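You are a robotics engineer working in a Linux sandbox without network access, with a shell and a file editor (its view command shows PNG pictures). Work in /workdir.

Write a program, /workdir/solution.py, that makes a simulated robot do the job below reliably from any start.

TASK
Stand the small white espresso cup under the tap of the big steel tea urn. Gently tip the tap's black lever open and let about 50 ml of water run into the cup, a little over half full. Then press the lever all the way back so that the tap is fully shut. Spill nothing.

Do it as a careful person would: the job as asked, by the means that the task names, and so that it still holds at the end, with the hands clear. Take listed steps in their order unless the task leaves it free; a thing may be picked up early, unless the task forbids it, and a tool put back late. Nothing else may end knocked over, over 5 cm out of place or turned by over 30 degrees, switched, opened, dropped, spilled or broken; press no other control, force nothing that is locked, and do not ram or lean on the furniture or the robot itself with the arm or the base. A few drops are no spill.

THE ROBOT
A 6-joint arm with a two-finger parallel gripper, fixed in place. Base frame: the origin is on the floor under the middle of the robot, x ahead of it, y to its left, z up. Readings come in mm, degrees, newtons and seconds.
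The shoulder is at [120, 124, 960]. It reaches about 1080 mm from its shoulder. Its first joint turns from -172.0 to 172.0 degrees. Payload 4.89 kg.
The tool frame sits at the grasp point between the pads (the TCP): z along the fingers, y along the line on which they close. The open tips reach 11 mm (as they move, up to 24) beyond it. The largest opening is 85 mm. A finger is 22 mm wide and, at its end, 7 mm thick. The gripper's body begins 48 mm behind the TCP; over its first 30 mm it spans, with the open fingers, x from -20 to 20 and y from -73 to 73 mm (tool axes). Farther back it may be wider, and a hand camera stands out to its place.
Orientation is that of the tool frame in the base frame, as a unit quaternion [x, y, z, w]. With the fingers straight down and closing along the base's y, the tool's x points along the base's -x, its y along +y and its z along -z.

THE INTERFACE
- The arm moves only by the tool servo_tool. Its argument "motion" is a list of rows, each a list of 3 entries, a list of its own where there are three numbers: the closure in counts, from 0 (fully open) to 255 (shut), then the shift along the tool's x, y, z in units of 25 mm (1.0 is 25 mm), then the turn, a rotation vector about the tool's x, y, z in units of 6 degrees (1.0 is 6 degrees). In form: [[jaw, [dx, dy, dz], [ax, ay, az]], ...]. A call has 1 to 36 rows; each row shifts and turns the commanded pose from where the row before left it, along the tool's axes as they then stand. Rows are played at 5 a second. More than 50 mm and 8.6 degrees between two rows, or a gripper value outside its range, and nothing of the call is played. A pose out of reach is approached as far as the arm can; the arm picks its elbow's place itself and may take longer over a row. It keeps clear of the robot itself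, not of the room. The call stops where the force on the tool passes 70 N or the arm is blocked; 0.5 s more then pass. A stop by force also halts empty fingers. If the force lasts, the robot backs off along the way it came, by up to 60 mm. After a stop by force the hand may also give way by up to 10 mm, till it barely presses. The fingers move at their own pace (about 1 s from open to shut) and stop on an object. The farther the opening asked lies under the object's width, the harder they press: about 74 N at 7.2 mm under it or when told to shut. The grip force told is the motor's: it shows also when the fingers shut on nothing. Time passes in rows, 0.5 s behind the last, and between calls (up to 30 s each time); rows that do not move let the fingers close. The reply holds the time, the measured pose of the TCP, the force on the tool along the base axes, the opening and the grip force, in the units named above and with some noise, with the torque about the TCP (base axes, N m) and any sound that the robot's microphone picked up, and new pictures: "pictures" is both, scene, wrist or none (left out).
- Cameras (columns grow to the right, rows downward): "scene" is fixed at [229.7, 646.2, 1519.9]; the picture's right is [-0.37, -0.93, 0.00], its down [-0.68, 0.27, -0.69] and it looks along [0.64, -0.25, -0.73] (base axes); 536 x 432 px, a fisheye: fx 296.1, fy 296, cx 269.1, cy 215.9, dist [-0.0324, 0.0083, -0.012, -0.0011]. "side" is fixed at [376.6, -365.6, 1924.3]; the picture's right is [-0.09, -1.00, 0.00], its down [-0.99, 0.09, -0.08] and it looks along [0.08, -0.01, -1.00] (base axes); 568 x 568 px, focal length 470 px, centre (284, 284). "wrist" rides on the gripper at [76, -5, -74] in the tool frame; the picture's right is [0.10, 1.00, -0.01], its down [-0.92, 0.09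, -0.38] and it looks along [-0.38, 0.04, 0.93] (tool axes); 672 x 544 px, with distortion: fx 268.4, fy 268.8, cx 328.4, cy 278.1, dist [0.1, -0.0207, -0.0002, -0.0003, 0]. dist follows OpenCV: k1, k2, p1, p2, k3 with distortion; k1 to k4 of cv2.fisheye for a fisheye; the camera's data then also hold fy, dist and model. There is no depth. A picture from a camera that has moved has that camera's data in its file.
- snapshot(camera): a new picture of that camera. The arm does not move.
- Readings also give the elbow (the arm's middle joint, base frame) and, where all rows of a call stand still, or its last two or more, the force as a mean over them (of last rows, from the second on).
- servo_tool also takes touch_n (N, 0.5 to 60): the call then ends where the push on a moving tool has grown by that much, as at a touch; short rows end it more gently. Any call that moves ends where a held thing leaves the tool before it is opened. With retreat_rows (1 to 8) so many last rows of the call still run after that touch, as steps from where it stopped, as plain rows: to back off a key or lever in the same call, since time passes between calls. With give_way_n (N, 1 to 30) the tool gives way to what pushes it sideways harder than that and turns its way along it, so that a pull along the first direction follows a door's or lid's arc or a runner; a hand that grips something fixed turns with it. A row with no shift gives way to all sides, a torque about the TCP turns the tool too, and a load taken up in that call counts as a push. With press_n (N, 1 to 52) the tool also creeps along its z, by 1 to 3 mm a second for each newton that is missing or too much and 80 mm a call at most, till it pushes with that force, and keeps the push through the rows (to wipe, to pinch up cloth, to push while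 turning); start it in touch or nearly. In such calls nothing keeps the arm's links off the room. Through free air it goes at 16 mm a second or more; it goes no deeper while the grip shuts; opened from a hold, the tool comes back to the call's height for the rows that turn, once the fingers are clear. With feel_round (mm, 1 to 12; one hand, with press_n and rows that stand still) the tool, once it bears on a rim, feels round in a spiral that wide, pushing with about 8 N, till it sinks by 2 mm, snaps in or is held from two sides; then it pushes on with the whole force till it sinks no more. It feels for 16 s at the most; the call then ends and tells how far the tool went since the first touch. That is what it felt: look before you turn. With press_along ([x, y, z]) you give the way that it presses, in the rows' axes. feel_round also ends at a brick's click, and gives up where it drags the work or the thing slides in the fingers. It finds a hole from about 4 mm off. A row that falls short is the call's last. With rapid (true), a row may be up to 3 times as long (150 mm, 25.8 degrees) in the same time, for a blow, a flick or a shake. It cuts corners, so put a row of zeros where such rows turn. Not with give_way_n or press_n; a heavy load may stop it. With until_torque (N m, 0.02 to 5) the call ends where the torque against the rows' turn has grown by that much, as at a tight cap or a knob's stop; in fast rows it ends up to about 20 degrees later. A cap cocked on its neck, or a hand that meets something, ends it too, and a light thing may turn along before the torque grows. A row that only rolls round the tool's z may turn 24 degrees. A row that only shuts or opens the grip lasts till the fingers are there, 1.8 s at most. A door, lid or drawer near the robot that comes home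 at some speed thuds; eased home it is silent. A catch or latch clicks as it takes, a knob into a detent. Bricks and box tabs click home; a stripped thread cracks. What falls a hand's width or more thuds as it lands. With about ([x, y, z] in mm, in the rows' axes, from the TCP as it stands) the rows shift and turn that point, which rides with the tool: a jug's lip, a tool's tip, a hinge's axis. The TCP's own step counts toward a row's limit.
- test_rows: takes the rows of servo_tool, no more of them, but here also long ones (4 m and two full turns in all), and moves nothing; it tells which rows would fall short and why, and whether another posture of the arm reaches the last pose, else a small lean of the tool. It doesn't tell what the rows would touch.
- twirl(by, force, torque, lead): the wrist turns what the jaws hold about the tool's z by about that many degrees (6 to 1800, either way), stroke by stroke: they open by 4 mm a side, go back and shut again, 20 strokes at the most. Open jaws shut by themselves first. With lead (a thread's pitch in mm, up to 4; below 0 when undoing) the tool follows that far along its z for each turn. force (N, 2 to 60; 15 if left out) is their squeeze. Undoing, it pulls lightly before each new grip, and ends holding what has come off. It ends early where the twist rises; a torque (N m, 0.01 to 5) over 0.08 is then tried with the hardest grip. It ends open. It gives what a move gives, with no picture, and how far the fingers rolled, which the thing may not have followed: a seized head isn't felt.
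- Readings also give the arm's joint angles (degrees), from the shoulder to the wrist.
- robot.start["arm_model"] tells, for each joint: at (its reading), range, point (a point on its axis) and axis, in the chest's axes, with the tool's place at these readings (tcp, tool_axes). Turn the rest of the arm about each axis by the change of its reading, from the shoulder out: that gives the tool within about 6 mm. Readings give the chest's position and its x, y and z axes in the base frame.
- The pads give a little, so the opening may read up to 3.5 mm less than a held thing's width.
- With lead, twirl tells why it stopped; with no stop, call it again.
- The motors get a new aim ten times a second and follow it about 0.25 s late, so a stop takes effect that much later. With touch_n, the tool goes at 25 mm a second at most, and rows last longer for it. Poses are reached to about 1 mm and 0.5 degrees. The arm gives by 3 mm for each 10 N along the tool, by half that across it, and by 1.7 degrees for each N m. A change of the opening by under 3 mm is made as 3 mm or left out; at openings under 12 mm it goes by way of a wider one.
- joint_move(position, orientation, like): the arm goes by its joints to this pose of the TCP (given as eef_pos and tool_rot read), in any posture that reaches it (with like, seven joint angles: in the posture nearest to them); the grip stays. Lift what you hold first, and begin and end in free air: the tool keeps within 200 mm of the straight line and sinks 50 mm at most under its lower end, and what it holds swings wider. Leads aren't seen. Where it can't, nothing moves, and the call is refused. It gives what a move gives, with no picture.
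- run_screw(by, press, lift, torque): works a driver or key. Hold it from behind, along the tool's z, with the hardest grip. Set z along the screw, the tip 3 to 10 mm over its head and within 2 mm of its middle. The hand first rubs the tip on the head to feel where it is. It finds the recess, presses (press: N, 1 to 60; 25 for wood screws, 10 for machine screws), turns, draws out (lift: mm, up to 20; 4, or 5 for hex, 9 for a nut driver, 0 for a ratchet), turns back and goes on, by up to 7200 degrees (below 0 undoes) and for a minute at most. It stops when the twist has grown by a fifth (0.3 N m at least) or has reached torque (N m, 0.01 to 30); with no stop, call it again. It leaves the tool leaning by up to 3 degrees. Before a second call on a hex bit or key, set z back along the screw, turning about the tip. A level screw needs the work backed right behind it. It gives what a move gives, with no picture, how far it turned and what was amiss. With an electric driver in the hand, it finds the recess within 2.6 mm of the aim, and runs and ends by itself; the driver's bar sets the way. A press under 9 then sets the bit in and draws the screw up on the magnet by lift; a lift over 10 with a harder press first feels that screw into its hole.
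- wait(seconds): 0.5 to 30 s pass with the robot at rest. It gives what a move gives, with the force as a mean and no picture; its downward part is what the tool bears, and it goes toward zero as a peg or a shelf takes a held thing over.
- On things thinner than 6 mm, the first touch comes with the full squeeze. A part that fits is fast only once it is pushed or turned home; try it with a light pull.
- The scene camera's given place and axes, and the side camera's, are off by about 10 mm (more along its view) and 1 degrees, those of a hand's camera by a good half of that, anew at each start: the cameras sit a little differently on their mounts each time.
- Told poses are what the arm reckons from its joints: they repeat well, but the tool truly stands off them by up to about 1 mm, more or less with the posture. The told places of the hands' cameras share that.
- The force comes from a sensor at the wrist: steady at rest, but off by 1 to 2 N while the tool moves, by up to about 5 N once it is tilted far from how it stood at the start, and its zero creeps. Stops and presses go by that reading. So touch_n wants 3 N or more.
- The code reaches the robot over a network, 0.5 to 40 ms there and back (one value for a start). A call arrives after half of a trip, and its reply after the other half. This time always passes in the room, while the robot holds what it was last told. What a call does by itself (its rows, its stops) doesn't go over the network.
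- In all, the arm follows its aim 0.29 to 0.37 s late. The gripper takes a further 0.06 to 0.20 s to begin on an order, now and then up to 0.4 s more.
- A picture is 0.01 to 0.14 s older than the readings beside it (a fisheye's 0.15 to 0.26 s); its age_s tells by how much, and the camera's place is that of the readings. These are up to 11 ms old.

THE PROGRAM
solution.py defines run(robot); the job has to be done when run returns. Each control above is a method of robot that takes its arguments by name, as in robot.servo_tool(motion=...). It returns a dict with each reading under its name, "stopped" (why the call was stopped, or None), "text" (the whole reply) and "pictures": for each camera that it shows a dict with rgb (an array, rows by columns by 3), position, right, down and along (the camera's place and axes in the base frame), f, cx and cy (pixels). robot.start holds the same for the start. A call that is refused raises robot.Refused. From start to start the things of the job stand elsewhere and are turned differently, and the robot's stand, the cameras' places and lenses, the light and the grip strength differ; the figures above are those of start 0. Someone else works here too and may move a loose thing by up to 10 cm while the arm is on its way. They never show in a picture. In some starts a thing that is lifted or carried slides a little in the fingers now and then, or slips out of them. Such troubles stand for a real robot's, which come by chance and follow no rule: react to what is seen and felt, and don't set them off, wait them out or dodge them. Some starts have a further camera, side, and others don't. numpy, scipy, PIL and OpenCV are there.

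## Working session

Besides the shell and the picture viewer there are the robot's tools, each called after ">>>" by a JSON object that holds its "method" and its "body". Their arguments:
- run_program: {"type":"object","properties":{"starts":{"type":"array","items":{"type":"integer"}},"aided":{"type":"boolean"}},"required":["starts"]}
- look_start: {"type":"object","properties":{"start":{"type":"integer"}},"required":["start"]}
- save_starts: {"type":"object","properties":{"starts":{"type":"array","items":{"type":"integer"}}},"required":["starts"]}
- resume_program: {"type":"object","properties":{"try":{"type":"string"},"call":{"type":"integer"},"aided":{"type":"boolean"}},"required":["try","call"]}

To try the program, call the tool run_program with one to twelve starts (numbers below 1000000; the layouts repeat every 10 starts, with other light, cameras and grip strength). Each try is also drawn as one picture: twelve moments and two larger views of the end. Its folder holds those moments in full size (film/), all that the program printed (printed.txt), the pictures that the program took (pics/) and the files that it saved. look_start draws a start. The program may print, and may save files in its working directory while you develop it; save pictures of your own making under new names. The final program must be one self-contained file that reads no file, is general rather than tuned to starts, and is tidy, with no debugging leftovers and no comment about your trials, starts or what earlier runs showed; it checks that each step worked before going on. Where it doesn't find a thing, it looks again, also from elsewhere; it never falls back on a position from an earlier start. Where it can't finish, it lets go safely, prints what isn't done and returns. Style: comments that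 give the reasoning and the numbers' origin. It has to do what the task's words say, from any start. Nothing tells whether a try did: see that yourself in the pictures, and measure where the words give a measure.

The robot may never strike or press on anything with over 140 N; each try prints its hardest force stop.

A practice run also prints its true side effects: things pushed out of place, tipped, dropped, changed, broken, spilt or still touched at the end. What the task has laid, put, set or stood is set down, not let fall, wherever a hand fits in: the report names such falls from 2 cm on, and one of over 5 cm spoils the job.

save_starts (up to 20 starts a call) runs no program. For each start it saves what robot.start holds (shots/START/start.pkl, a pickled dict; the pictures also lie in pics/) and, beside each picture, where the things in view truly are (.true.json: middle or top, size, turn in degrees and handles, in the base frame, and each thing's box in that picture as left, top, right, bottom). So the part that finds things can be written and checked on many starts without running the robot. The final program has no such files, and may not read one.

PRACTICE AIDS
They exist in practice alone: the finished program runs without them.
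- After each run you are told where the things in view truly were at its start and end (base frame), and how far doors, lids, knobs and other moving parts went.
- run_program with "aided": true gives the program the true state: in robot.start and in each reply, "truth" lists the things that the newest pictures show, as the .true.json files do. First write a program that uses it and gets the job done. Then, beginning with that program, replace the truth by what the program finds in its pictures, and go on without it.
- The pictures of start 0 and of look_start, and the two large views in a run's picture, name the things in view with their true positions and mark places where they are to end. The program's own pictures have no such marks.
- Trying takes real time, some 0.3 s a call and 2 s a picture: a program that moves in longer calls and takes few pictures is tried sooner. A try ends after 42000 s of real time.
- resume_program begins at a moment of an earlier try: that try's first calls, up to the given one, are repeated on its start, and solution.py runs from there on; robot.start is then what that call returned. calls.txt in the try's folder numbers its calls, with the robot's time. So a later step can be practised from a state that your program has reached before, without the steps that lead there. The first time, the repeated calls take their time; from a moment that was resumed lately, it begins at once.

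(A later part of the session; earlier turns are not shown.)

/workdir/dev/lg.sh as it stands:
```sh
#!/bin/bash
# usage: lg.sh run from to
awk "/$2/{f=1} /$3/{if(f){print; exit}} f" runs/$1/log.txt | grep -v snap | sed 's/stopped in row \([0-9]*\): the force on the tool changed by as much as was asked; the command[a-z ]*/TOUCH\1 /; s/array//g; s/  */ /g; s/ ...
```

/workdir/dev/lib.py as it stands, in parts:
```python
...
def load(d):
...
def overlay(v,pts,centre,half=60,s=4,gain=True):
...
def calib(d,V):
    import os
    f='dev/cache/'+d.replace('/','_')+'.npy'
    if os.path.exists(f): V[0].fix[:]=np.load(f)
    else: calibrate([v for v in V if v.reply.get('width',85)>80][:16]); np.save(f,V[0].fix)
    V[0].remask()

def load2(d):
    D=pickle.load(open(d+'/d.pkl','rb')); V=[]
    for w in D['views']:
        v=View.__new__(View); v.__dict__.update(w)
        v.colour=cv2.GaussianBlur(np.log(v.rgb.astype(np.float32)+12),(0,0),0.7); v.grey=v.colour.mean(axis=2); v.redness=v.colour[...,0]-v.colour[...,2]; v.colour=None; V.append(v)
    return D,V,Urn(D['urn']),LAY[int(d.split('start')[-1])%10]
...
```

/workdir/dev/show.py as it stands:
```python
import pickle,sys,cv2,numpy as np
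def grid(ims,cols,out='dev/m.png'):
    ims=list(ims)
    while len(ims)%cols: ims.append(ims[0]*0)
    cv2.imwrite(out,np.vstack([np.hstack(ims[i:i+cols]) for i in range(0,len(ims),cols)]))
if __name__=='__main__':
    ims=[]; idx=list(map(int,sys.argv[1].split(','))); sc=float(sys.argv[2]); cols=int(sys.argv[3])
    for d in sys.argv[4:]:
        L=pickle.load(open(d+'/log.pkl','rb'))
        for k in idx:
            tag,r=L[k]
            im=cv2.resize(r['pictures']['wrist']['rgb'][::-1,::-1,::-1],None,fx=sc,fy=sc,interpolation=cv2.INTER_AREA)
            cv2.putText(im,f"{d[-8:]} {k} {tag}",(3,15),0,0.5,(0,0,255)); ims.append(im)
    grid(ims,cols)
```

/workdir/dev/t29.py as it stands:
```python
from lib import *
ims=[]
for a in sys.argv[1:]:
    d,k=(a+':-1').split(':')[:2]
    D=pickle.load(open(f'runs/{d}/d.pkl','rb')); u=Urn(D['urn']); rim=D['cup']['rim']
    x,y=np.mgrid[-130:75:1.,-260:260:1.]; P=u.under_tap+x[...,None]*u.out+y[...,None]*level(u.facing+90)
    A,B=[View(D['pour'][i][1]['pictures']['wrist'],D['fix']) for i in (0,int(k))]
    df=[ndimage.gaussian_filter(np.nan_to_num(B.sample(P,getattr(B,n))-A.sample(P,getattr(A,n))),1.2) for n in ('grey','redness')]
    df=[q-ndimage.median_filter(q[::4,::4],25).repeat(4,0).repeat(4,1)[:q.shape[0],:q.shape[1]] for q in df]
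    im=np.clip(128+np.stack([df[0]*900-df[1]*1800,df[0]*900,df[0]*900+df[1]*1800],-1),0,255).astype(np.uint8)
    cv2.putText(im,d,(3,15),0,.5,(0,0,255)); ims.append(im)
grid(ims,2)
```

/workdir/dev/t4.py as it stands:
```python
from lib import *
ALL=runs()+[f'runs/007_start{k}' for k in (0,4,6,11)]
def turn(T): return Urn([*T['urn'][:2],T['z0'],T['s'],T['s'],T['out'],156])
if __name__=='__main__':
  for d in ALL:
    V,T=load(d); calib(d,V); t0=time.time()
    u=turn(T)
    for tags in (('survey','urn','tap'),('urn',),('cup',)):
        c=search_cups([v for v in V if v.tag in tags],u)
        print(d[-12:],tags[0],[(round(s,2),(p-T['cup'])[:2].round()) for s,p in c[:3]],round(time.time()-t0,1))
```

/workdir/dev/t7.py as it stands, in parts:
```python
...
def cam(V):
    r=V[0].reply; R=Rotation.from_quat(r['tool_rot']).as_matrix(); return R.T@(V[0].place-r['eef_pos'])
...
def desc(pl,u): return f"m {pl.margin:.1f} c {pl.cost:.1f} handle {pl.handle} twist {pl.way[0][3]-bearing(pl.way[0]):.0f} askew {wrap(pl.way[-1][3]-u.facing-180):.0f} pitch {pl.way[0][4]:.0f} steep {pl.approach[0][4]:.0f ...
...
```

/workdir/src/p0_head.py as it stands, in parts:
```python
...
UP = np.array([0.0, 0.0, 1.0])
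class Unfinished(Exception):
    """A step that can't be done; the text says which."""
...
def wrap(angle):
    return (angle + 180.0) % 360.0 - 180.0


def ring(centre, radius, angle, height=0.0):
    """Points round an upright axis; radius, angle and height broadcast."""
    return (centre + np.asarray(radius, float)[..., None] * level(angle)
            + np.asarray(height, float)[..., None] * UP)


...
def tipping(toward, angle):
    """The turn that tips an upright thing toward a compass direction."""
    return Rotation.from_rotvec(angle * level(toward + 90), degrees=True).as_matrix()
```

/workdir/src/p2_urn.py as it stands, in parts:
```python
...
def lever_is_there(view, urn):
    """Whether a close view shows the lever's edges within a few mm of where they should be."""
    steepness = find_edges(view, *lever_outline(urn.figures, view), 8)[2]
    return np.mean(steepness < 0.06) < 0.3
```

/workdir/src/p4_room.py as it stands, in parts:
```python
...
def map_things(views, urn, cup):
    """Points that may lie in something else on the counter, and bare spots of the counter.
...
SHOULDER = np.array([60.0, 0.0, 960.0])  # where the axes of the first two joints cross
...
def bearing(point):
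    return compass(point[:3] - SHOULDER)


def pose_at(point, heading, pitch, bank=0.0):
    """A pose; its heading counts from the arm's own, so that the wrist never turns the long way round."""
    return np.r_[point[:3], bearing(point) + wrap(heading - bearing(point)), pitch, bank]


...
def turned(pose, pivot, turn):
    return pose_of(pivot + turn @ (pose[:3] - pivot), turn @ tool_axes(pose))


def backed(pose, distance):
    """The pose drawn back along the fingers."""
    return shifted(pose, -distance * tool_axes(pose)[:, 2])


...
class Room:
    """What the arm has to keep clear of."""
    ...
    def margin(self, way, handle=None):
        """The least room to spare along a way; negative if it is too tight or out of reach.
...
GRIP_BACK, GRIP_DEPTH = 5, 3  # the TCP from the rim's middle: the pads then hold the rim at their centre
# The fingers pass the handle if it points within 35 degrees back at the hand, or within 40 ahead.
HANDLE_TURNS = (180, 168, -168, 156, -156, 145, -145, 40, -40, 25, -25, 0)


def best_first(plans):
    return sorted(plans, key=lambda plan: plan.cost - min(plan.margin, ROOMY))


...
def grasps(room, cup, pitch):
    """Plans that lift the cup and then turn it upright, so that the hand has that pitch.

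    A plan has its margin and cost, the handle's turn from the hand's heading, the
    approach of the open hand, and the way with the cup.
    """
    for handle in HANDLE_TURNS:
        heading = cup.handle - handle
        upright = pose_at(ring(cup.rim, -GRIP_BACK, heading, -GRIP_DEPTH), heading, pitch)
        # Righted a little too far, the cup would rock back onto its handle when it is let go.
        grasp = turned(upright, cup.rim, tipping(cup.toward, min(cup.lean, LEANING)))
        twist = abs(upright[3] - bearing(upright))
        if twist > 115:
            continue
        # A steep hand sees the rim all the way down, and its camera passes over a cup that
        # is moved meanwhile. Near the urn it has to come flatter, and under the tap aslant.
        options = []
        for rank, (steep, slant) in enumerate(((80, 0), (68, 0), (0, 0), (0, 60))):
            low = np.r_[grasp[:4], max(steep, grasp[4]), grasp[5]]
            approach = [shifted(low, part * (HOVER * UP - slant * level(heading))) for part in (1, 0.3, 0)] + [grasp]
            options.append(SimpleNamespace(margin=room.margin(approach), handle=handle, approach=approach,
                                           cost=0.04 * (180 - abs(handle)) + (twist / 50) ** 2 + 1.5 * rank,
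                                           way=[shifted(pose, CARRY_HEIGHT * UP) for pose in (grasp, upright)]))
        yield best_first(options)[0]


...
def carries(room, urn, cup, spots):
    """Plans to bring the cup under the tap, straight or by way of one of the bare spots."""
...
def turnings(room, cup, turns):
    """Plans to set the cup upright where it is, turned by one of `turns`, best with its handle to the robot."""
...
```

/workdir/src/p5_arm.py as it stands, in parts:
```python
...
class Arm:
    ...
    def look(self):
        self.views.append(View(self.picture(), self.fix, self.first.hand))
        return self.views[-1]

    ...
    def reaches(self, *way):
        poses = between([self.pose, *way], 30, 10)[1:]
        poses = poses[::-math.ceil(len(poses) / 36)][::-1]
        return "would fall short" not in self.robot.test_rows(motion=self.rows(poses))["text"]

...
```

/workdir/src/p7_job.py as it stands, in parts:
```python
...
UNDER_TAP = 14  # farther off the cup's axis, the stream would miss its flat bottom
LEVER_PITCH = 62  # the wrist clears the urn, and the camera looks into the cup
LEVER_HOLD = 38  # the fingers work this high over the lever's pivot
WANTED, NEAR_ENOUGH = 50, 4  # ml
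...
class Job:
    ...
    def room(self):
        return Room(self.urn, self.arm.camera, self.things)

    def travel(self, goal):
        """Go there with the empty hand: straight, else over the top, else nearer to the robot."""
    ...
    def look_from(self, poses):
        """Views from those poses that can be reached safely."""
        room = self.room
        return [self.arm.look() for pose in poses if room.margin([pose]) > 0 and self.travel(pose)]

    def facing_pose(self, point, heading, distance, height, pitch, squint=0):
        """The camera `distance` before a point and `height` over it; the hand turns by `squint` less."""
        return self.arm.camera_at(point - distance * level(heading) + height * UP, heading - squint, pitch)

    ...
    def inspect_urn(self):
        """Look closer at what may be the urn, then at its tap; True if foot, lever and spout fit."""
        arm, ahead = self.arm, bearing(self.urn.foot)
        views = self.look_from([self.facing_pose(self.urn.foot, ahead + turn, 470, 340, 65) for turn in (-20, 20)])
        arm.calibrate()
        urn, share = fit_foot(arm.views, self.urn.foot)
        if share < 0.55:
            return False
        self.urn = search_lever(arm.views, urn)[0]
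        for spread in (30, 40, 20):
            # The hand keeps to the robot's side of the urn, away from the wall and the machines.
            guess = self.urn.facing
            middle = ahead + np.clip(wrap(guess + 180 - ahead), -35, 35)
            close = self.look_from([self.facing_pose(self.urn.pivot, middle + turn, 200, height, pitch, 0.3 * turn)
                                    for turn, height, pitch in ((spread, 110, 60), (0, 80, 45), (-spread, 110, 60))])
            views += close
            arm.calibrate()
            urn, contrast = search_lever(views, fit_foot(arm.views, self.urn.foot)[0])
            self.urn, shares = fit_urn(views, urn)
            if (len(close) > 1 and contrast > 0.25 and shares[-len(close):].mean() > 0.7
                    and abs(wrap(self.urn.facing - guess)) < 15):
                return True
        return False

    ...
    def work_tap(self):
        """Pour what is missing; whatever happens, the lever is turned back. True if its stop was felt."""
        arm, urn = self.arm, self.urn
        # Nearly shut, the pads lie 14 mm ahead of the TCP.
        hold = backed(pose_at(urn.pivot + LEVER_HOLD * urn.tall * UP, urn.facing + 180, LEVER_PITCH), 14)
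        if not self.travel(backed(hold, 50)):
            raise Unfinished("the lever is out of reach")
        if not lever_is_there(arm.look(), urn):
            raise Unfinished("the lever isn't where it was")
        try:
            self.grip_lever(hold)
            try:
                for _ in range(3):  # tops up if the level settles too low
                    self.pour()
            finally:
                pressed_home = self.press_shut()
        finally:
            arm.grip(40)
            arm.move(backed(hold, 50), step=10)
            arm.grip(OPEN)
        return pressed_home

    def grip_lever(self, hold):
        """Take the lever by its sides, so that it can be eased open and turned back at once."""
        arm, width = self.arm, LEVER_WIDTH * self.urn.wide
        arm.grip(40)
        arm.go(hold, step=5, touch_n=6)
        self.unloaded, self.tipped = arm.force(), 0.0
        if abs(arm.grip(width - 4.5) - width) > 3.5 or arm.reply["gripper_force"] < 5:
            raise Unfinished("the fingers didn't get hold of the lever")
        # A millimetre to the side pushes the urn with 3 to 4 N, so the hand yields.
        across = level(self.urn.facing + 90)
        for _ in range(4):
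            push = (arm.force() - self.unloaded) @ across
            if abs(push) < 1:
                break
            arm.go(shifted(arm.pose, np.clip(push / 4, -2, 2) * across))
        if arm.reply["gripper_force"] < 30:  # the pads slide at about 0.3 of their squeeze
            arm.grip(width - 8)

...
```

>>> {"method": "resume_program", "body": {"try": "018_start28", "call": 90}}

```text
start 28: the program ran to its end; ended at 219 s after 7 calls; force stops 0; side effects: tea urn tap is still touched; picture: runs/027_start28/film.png
truly, at the start (base frame, mm): espresso cup middle [672.0, -382.0, 911.0], turned 137.0 degrees; teapot lid middle [252.0, -561.0, 1011.0], turned -146.0 degrees; teapot middle [255.0, -559.0, 942.0], turned -146.0 degrees; tea urn tap lever middle [518.0, -664.0, 1054.0], turned to 0.0 degrees (shut 0.0, open 60.0)
truly, at the end (base frame, mm): espresso cup middle [517.0, -641.0, 911.0], turned 81.0 degrees; tea urn tap lever middle [518.0, -664.0, 1054.0], turned to -0.0 degrees (shut 0.0, open 60.0); tea urn heat dial middle [592.0, -671.0, 934.0], turned to 180.0 degrees (shut 180.0, open 0.0); tea urn middle [586.0, -772.0, 1076.0], turned -148.0 degrees; urn lid middle [599.0, -793.0, 1283.0], turned -148.0 degrees; teapot lid middle [252.0, -561.0, 1011.0], turned -146.0 degrees; teapot middle [255.0, -559.0, 942.0], turned -146.0 degrees; teapot lid middle [282.0, -852.0, 1011.0], turned -123.0 degrees; teapot middle [284.0, -849.0, 942.0], turned -123.0 degrees; saucer middle [866.0, -733.0, 948.0], turned 60.0 degrees; saucer middle [866.0, -733.0, 937.0], turned 60.0 degrees; saucer middle [866.0, -733.0, 927.0], turned 60.0 degrees; saucer middle [866.0, -733.0, 916.0], turned 60.0 degrees; saucer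 middle [866.0, -733.0, 905.0], turned 60.0 degrees; saucer middle [866.0, -733.0, 894.0], turned 60.0 degrees
truly, parts that move: tea urn tap lever turns from 0 (shut) to 60 (open) degrees: 0 at the start, 0 to 7.1 on the way, -0 at the end; tea urn heat dial turns from 180 (shut) to 0 (open) degrees: 180 at the start, 180 to 180 on the way, 180 at the end
0 [-0.4, 0.7]; 17 [-2.2, 1.4]; 17 [-2.0, 1.9]; 21 [-5.3, 5.6];
```

```bash
cd /workdir && timeout 200 python3 dev/t29.py 023_start28 025_start28 026_start28 027_start28 017_start20:24 018_start27:-3 018_start32:-3 018_start29:-3
```

```text
(no output)
```

View /workdir/dev/m.png

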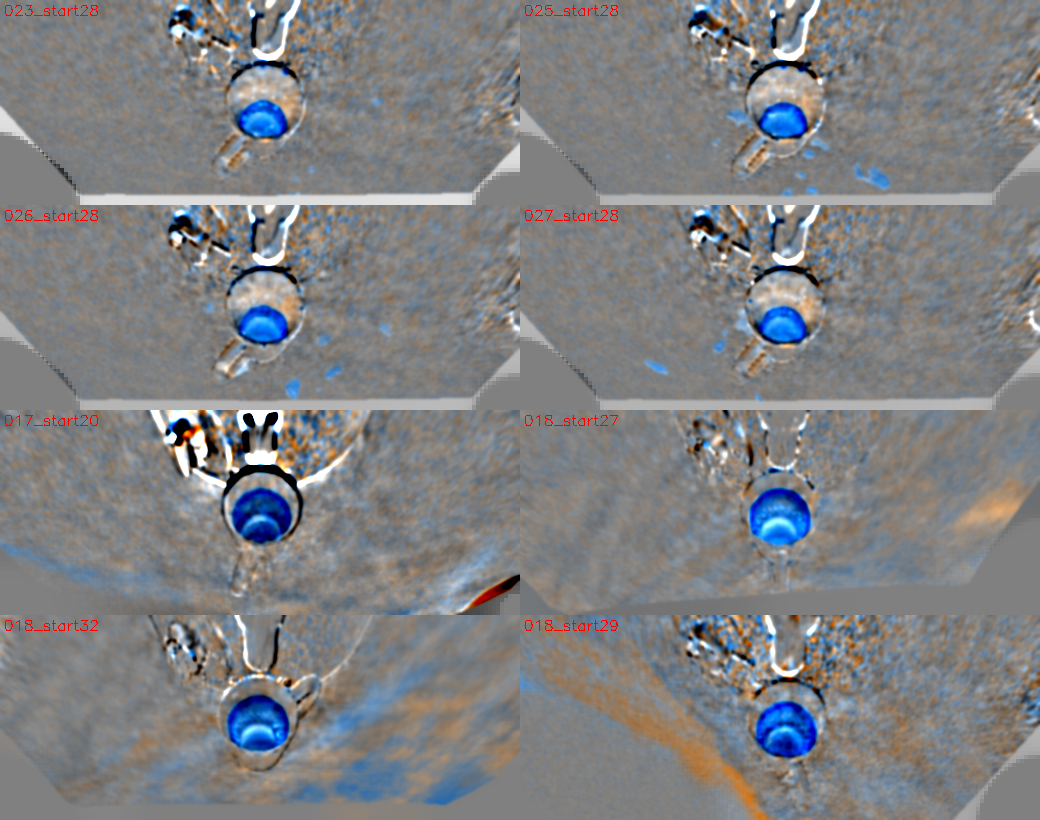

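```bash
cd /workdir; grep -E "^==|RAISED| test " runs/018_start25/log.txt | grep -v cup_has | sed 's/array//g; s/  */ /g' | cut -c1-230; echo; dev/lg.sh 018_start26 "find_urn None" "stand_cup RAISED" 260 | grep -vE "^[0-9]+ [0-9.]+ [0-9]+ \[.* 85\.[0-9] 0\.[0-9] $"
```

```text
== 94.2 v12 inspect_urn True 
== 94.2 v12 find_urn None [ 523.4 -756.7 1069.5] 917.5 1.028 1.027
== 115.0 v15 find_cup [3] [ 435.4 -465.1 973.8] w 1.03 h -44.0 lean 0 s 2.21 off 304.6
== 132.8 v15 begin_plan plan m 6.7 c 7.5 handle 40 appr [ 434.9 -460.2 1050.8 -84. 80. 0. ] way [([ 434.9, -460.2, 987.8, -84. , 46. , 0. ]), ([ 536.4, -700.6, 987.8, -101.6, 46. , 0. ]), ([ 526.3, -749.6, 987.8, -101.6, 46. , 0. 
== 144.0 v18 grip_cup True 
== 166.6 v18 let_go None 
== 179.2 v21 find_cup [3] [ 524.1 -753.5 974.6] w 1.04 h -178.0 lean 0 s 2.54 off 3.3
== 179.2 v21 stand_cup None 
79 test would fall short: row 7, 8 (row 7: joint 3 at its end (1 is at the shoulder); short by 3.0 mm and 1.0 degrees; no clear posture reaches the last pose from here; it does with the tool turned by [-17.0,
work_tap RAISED Unfinished('the lever is out of reach')
draw_water RAISED Unfinished('the lever is out of reach')
== 212.1 v21 stand_clear None 
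== 301.9 v12 inspect_urn True 
== 301.9 v12 find_urn None [ 523.8 -757. 1073.2] 921.2 1.029 1.027
== 315.3 v15 find_cup [3] [ 524.3 -753.7 978.8] w 1.03 h 178.0 lean 0 s 2.54 off 3.3
== 315.3 v15 stand_cup None 
136 test would fall short: row 7, 8 (row 7: joint 3 at its end (1 is at the shoulder); short by 4.0 mm and 2.0 degrees; no clear posture reaches the last pose from here; it does with the tool turned by [-18.0,
work_tap RAISED Unfinished('the lever is out of reach')
draw_water RAISED Unfinished('the lever is out of reach')
== 347.2 v15 stand_clear None 
== 434.9 v12 inspect_urn True 
== 434.9 v12 find_urn None [ 522.2 -755.3 1066.4] 914.3 1.031 1.028
== 451.7 v15 find_cup [3] [ 522.8 -752.7 971.1] w 1.05 h -54.0 lean 0 s 2.28 off 2.6
== 451.7 v15 stand_cup None 
192 test would fall short: row 8 (row 8: joint 3 at its end (1 is at the shoulder); short by 16.0 mm and 6.0 degrees; no clear posture reaches the last pose from here; it does with the tool turned by [-17.0, -
work_tap RAISED Unfinished('the lever is out of reach')
draw_water RAISED Unfinished('the lever is out of reach')
== 481.8 v15 stand_clear None 

== 77.2 v13 find_urn None [ 718. 64.5 1038.2] 890.5 0.993 0.998
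== 94.0 v16 find_cup [3] [598.8 14.5 944.9] w 1.01 h 76.0 lean 0 s 2.14 off 129.3
56 115.2 34 [596.8, 18.7, 1022.5] [-0.4, -0.8, 0.5] 85.1 0.1 [([604, 32, 919], 73, 0, [891, 947]), 0]
== 115.2 v16 begin_plan plan m 5.6 c 3.7 handle 145 appr [ 597. 19.2 1021.9 -69. 80. 0. ] way [([597. , 19.2, 958.9, -69. , 46. , 0. ]), ([680.4, 108.6, 958.9, -49.5, 46. , 0. ]), ([712.9, 70.6, 958.9, -49.5, 46. , 0. ])] 
== 115.2 v17 cup_has_stayed True 
58 118.6 13 [596.9, 18.6, 966.5] [0.1, -0.7, 0.5] 85.1 0.0 [([681, 17, 919], 72, 0, [891, 947]), 0]
== 118.6 v18 cup_has_stayed False 
61 123.9 16 [592.5, 30.4, 1035.5] [-0.8, -0.4, 0.1] 85.1 0.0 [([681, 17, 919], 72, 0, [891, 947]), 0]
== 123.9 v18 let_go None 
63 127.8 16 [594.4, 56, 1090.6] [-1.1, 0.1, 0.2] 85.1 0.1 [([681, 17, 919], 72, 0, [891, 947]), 0]
66 131.0 12 [570.7, 10, 1090.8] [-1.1, 0.6, 0] 85.1 0.0 [([681, 17, 919], 72, 0, [891, 947]), 0]
69 134.2 12 [600.6, -35.1, 1090] [-0.9, 0.6, 0] 85.1 0.1 [([681, 17, 919], 72, 0, [891, 947]), 0]
== 134.2 v21 find_cup [3] [675.4 -0.7 946.7] w 1.02 h 76.0 lean 0 s 2.55 off 77.9
begin_plan RAISED Unfinished('there is no clear way to bring the cup under the tap')
stand_cup RAISED Unfinished('there is no clear way to bring the cup under the tap')
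```

```bash
cd /workdir && cat > dev/t30.py <<'E'
from lib import *
from t7 import desc
import lib
D,V,u,T=load2('runs/018_start26'); c=SimpleNamespace(**D['cup']); print(len(V),c)
P,spots=map_things(V,u,c); room=Room(u,D['camera'],P)
for H in (HANDLE_TURNS,HANDLE_TURNS+(133,-133,124,-124,50,-50,58,-58)):
    lib.HANDLE_TURNS=H
    pls=carries(room,u,c,spots)
    for pl in pls[:2]: print('   ',desc(pl,u),round(room.margin(pl.approach),1),round(room.margin(pl.way,pl.handle),1),round(room.margin(pl.way[:1],pl.handle),1))
    for pl in turnings(room,c,[-90,-60,60,90,0])[:2]: print('  T',desc(pl,u))
ims=[cv2.resize(V[k].rgb[::-1,::-1,::-1],None,fx=.65,fy=.65) for k in (-3,-2,-1)]
D,V,u,T=load2('runs/018_start25'); c=SimpleNamespace(**D['cup'])
ims+=[cv2.resize(overlay(v,np.zeros((0,3)),c.rim,100,2)[19:-19],ims[0].shape[1::-1]) for v in V[-3:]]
grid(ims,3)
E
timeout 300 python3 dev/t30.py
```

```text
16 namespace(rim=array([676.  ,  -1.16, 948.9 ]), wide=np.float64(1.0133333333333334), handle=np.float64(74.0), toward=0, lean=0, score=np.float64(2.366706856894962), fits=np.True_)
    m -9.9 c 8.1 handle 40 twist 34 askew -0 pitch 52 steep 68 n 3 -9.9 -3.4 1.8
    m -9.9 c 8.5 handle 40 twist 34 askew -10 pitch 52 steep 68 n 3 -9.9 -8.0 1.8
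  T m -13.1 c 0.5 handle 145 twist -71 askew 68 pitch 74 steep 80 n 3
  T m -11.4 c 2.6 handle 156 twist -82 askew 57 pitch 68 steep 68 n 3
    m 3.6 c 7.4 handle 58 twist 16 askew 10 pitch 52 steep 68 n 3 4.1 3.6 9.5
    m 3.6 c 7.8 handle 58 twist 16 askew 20 pitch 52 steep 68 n 3 4.1 3.6 9.5
  T m 1.3 c 8.1 handle 58 twist 16 askew 65 pitch 74 steep 74 n 3
  T m -0.1 c 11.1 handle 124 twist -50 askew -1 pitch 38 steep 38 n 3
```

View /workdir/dev/m.png

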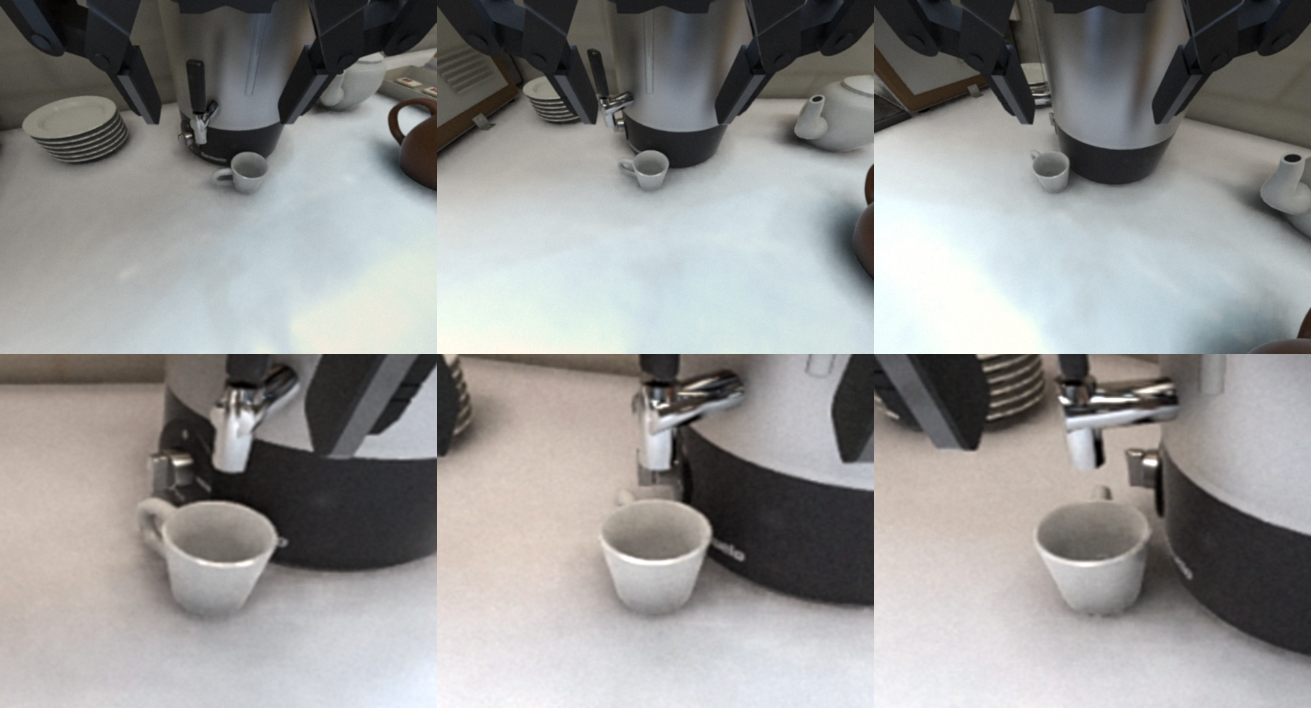

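```bash
cd /workdir && python3 - <<'E'
from dev.sub import sub
sub('src/p4_room.py',
('''# The fingers pass the handle if it points within 35 degrees back at the hand, or within 40 ahead.
HANDLE_TURNS = (180, 168, -168, 156, -156, 145, -145, 40, -40, 25, -25, 0)
''','''# Turns of the handle from the hand's heading, with their costs. It is best carried pointing
# back at the hand; within 32 degrees of sideways it would be in a finger's way.
HANDLE_TURNS = {180: 0, 168: 0.5, 156: 1, 145: 1.5, 134: 5, 124: 9, 58: 11, 50: 8, 40: 5.5, 25: 6, 0: 7}
'''),
('''    for handle in HANDLE_TURNS:
''','''    for handle in sorted({wrap(side * turn) for turn in HANDLE_TURNS for side in (-1, 1)}):
'''),
("cost=0.04 * (180 - abs(handle)) +","cost=HANDLE_TURNS[abs(handle)] +"),
)
sub('src/p7_job.py',
('''LEVER_PITCH = 62  # the wrist clears the urn, and the camera looks into the cup
''','''LEVER_PITCHES = (62, 55, 48, 42)  # the wrist clears the urn and the camera looks into the cup; flatter reaches farther
'''),
('''        arm, urn = self.arm, self.urn
        # Nearly shut, the pads lie 14 mm ahead of the TCP.
        hold = backed(pose_at(urn.pivot + LEVER_HOLD * urn.tall * UP, urn.facing + 180, LEVER_PITCH), 14)
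        if not self.travel(backed(hold, 50)):
            raise Unfinished("the lever is out of reach")
        if not lever_is_there(arm.look(), urn):
            raise Unfinished("the lever isn't where it was")
        try:
''','''        arm, hold = self.arm, self.come_to_lever()
        try:
'''),
('''    def grip_lever(self, hold):
''','''    def come_to_lever(self):
        """Bring the open hand near the lever; gives the pose in which to hold it."""
        arm, urn = self.arm, self.urn
        for pitch in LEVER_PITCHES:
            # Nearly shut, the pads lie 14 mm ahead of the TCP.
            hold = backed(pose_at(urn.pivot + LEVER_HOLD * urn.tall * UP, urn.facing + 180, pitch), 14)
            near, pressed = backed(hold, 50), turned(hold, urn.pivot, tipping(urn.facing, -6))
            if self.room.margin([near]) > 5 and self.travel(near) and arm.reaches(hold, pressed):
                if not lever_is_there(arm.look(), urn):
                    raise Unfinished("the lever isn't where it was")
                return hold
        raise Unfinished("the lever is out of reach")

    def grip_lever(self, hold):
'''),
('''        views = self.look_from([self.facing_pose(self.urn.foot, ahead + turn, 470, 340, 65) for turn in (-20, 20)])
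''','''        # Only views of very different pitch show how high the camera sits on its mount.
        views = self.look_from([self.facing_pose(self.urn.foot, ahead + turn, 470, 340, pitch)
                                for turn, pitch in ((20, 85), (0, 40), (-20, 75))])
'''),
)
E
cat > dev/t31.py <<'E'
from lib import *
from t4 import ALL,turn
from t7 import cam
for d in ALL:
    V,T=load(d); calib(d,V); u=turn(T); room=Room(u,cam(V)); out=[]
    for pitch in LEVER_PITCHES:
        hold = backed(pose_at(u.pivot + LEVER_HOLD * u.tall * UP, u.facing + 180, pitch), 14); out.append(room.margin([backed(hold,50)]))
    print(d,np.array(out))
E
cat > dev/mc.py <<'E'
from lib import *
from t4 import ALL,turn
from t7 import cam,desc
part=int(sys.argv[1]); N=int(sys.argv[2]); done=set()
for d in ALL:
    k=int(d.split('start')[-1])%10
    if k in done or k%2!=part: continue
    done.add(k); rng=np.random.default_rng(k)
    V,T=load(d); calib(d,V); u=turn(T); t0=time.time()
    W=[v for v in V if v.tag!='near']; cup0=SimpleNamespace(rim=T['cup']-1.5*UP,handle=T['handle'],lean=0,toward=0)
    P,spots=map_things(W,u,cup0); room=Room(u,cam(V),P); ms=[]
    while len(ms)<N:
        rim=ring(cup0.rim,rng.uniform(40,100),rng.uniform(0,360)); h=rng.uniform(0,360)
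        c=SimpleNamespace(rim=rim,handle=h,toward=h,lean=16*(rng.random()<.35))
        B=ring(rim,[0,55],h,-15)
        if min((room.urn.query(B)[0]-[36,19]).min(),(room.things.query(B)[0]-[36,19]).min())<0 or np.linalg.norm((spots-rim)[:,:2],axis=1).min()>70: continue
        pl=carries(room,u,c,spots); m=pl[0].margin if pl else -99
        if m<0:
            pl=best_first(pl+turnings(room,c,[-90,-60,60,90]+[0]*bool(c.lean)))
            print(k,'hard',rim,round(h),c.lean,round(m,1),desc(pl[0],u),'carry' if np.linalg.norm((pl[0].way[-1][:3]-u.under_tap)[:2])<25 else 'turn',flush=True)
        ms.append(m)
    print(k,np.sort(np.round(ms)),round((time.time()-t0)/N,1),flush=True)
E
timeout 250 python3 dev/t31.py; (OMP_NUM_THREADS=1 timeout 3000 python3 dev/mc.py 0 20 > dev/mc0.txt 2>&1 &) ; (OMP_NUM_THREADS=1 timeout 3000 python3 dev/mc.py 1 20 > dev/mc1.txt 2>&1 &) ; sleep 300; cat dev/mc?.txt
```

```text
runs/008_start1 [46.71 46.88 46.82 46.95]
runs/008_start2 [47.34 47.52 47.45 45.03]
runs/008_start3 [46.38 46.43 46.5  46.74]
runs/008_start5 [-38.71 -25.45 -12.3   -1.25]
runs/008_start7 [47.18 47.24 47.3  42.86]
runs/008_start8 [47.2  47.2  47.33 45.07]
runs/008_start9 [46.84 46.9  46.96 45.93]
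runs/008_start13 [46.38 46.43 46.5  46.74]
runs/008_start14 [46.87 46.85 47.01 47.3 ]
runs/008_start15 [-38.71 -25.45 -12.3   -1.25]
runs/008_start16 [46.89 47.01 47.   47.15]
runs/008_start20 [47.26 47.41 47.37 45.38]
runs/007_start0 [47.26 47.41 47.37 47.5 ]
runs/007_start4 [46.87 46.85 47.01 47.3 ]
runs/007_start6 [46.89 47.01 47.   47.15]
runs/007_start11 [46.71 46.88 46.82 46.95]
2 [5. 5. 5. 5. 5. 5. 5. 5. 5. 5. 5. 5. 5. 5. 5. 5. 5. 5. 5. 5.] 1.6
8 [5. 5. 5. 5. 5. 5. 5. 5. 5. 5. 5. 5. 5. 5. 5. 5. 5. 5. 5. 5.] 0.8
4 [6. 6. 6. 6. 7. 7. 7. 7. 7. 7. 7. 7. 7. 7. 7. 7. 7. 7. 7. 7.] 1.7
6 hard [638.47   7.96 945.5 ] 298 0 -0.1 m 10.1 c 10.5 handle -25.0 twist -38 askew 102 pitch 74 steep 80 n 3 turn
6 hard [628.13 -64.59 945.5 ] 314 0 -0.7 m 15.1 c 5.8 handle -40.0 twist 0 askew -17 pitch 74 steep 80 n 3 turn
6 [-1. -0.  1.  1.  2.  4.  6.  6.  6.  6.  6.  6.  6.  6.  6.  6.  6.  6.  6.  6.] 6.2
0 [0. 2. 4. 4. 5. 5. 5. 5. 5. 5. 5. 5. 5. 5. 5. 5. 5. 5. 5. 5.] 0.8
1 [3. 3. 3. 3. 3. 3. 3. 3. 3. 3. 3. 3. 3. 3. 3. 3. 3. 3. 3. 3.] 0.7
3 [3. 5. 5. 6. 7. 7. 7. 7. 7. 7. 7. 7. 7. 7. 7. 7. 7. 7. 8. 8.] 3.7
5 [6. 6. 6. 6. 6. 6. 6. 6. 7. 7. 7. 7. 7. 7. 7. 7. 7. 7. 7. 7.] 1.6
7 [3. 4. 5. 5. 5. 5. 5. 5. 5. 5. 5. 6. 6. 6. 6. 6. 6. 6. 6. 6.] 2.3
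9 hard [ 291.05 -474.34  950.5 ] 70 16 -1.7 m -1.8 c 1.2 handle -180.0 twist -46 askew -56 pitch 52 steep 68 n 3 turn
9 hard [ 188.6  -429.81  950.5 ] 222 0 -0.0 m -0.0 c 12.2 handle -40.0 twist -25 askew -40 pitch 57 steep 57 n 4 carry
9 [-2. -0.  2.  2.  3.  3.  3.  3.  3.  4.  5.  5.  5.  5.  5.  5.  5.  5.  5.  5.] 3.4
```

```bash
cd /workdir && cat > dev/t31.py <<'E'
from lib import *
from t4 import ALL,turn
from t7 import cam
done=set()
for d in ALL:
    k=int(d.split('start')[-1])%10
    if k in done: continue
    done.add(k)
    V,T=load(d); calib(d,V); u=turn(T); room=Room(u,cam(V)); out=[]
    for pitch in LEVER_PITCHES if k==5 else (62,):
      for askew in (-45,-30,-15,0,15,30,45):
        hold = backed(pose_at(u.pivot + LEVER_HOLD * u.tall * UP, u.facing + 180+askew, pitch), 14); out.append(room.margin([backed(hold,50),hold,turned(hold,u.pivot,tipping(u.facing,-5))]))
    print(d,round(wrap(u.facing+180-bearing(u.pivot))),round(np.linalg.norm((u.pivot-SHOULDER)[:2])),np.round(out).reshape(-1,7))
E
timeout 250 python3 dev/t31.py
```

```text
runs/008_start1 24 791 [[-0. 11. 17. 20. 17. 11. -0.]]
runs/008_start2 -46 798 [[-2.  9. 16. 19. 16.  9. -1.]]
runs/008_start3 -4 782 [[ 0. 11. 18. 21. 18. 11. -0.]]
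runs/008_start5 -73 887 [[-154. -117.  -78.  -39.   -3.   11.    0.]
 [-168. -123.  -74.  -25.   18.   12.    1.]
 [-182. -128.  -69.  -12.   23.   13.    2.]
 [-193. -133.  -66.   -1.   20.   14.    3.]]
runs/008_start7 -55 796 [[-11.   9.  16.  19.  16.   9.  -1.]]
runs/008_start8 -3 807 [[-1.  9. 16. 19. 16.  9. -2.]]
runs/008_start9 13 778 [[-1. 10. 17. 20. 17. 10. -1.]]
runs/008_start14 -6 780 [[-1. 10. 17. 20. 17. 10. -1.]]
runs/008_start16 -55 661 [[-1. 10. 17. 20. 17. 10. -1.]]
runs/008_start20 -21 793 [[-2. 10. 16. 19. 16. 10. -2.]]
```

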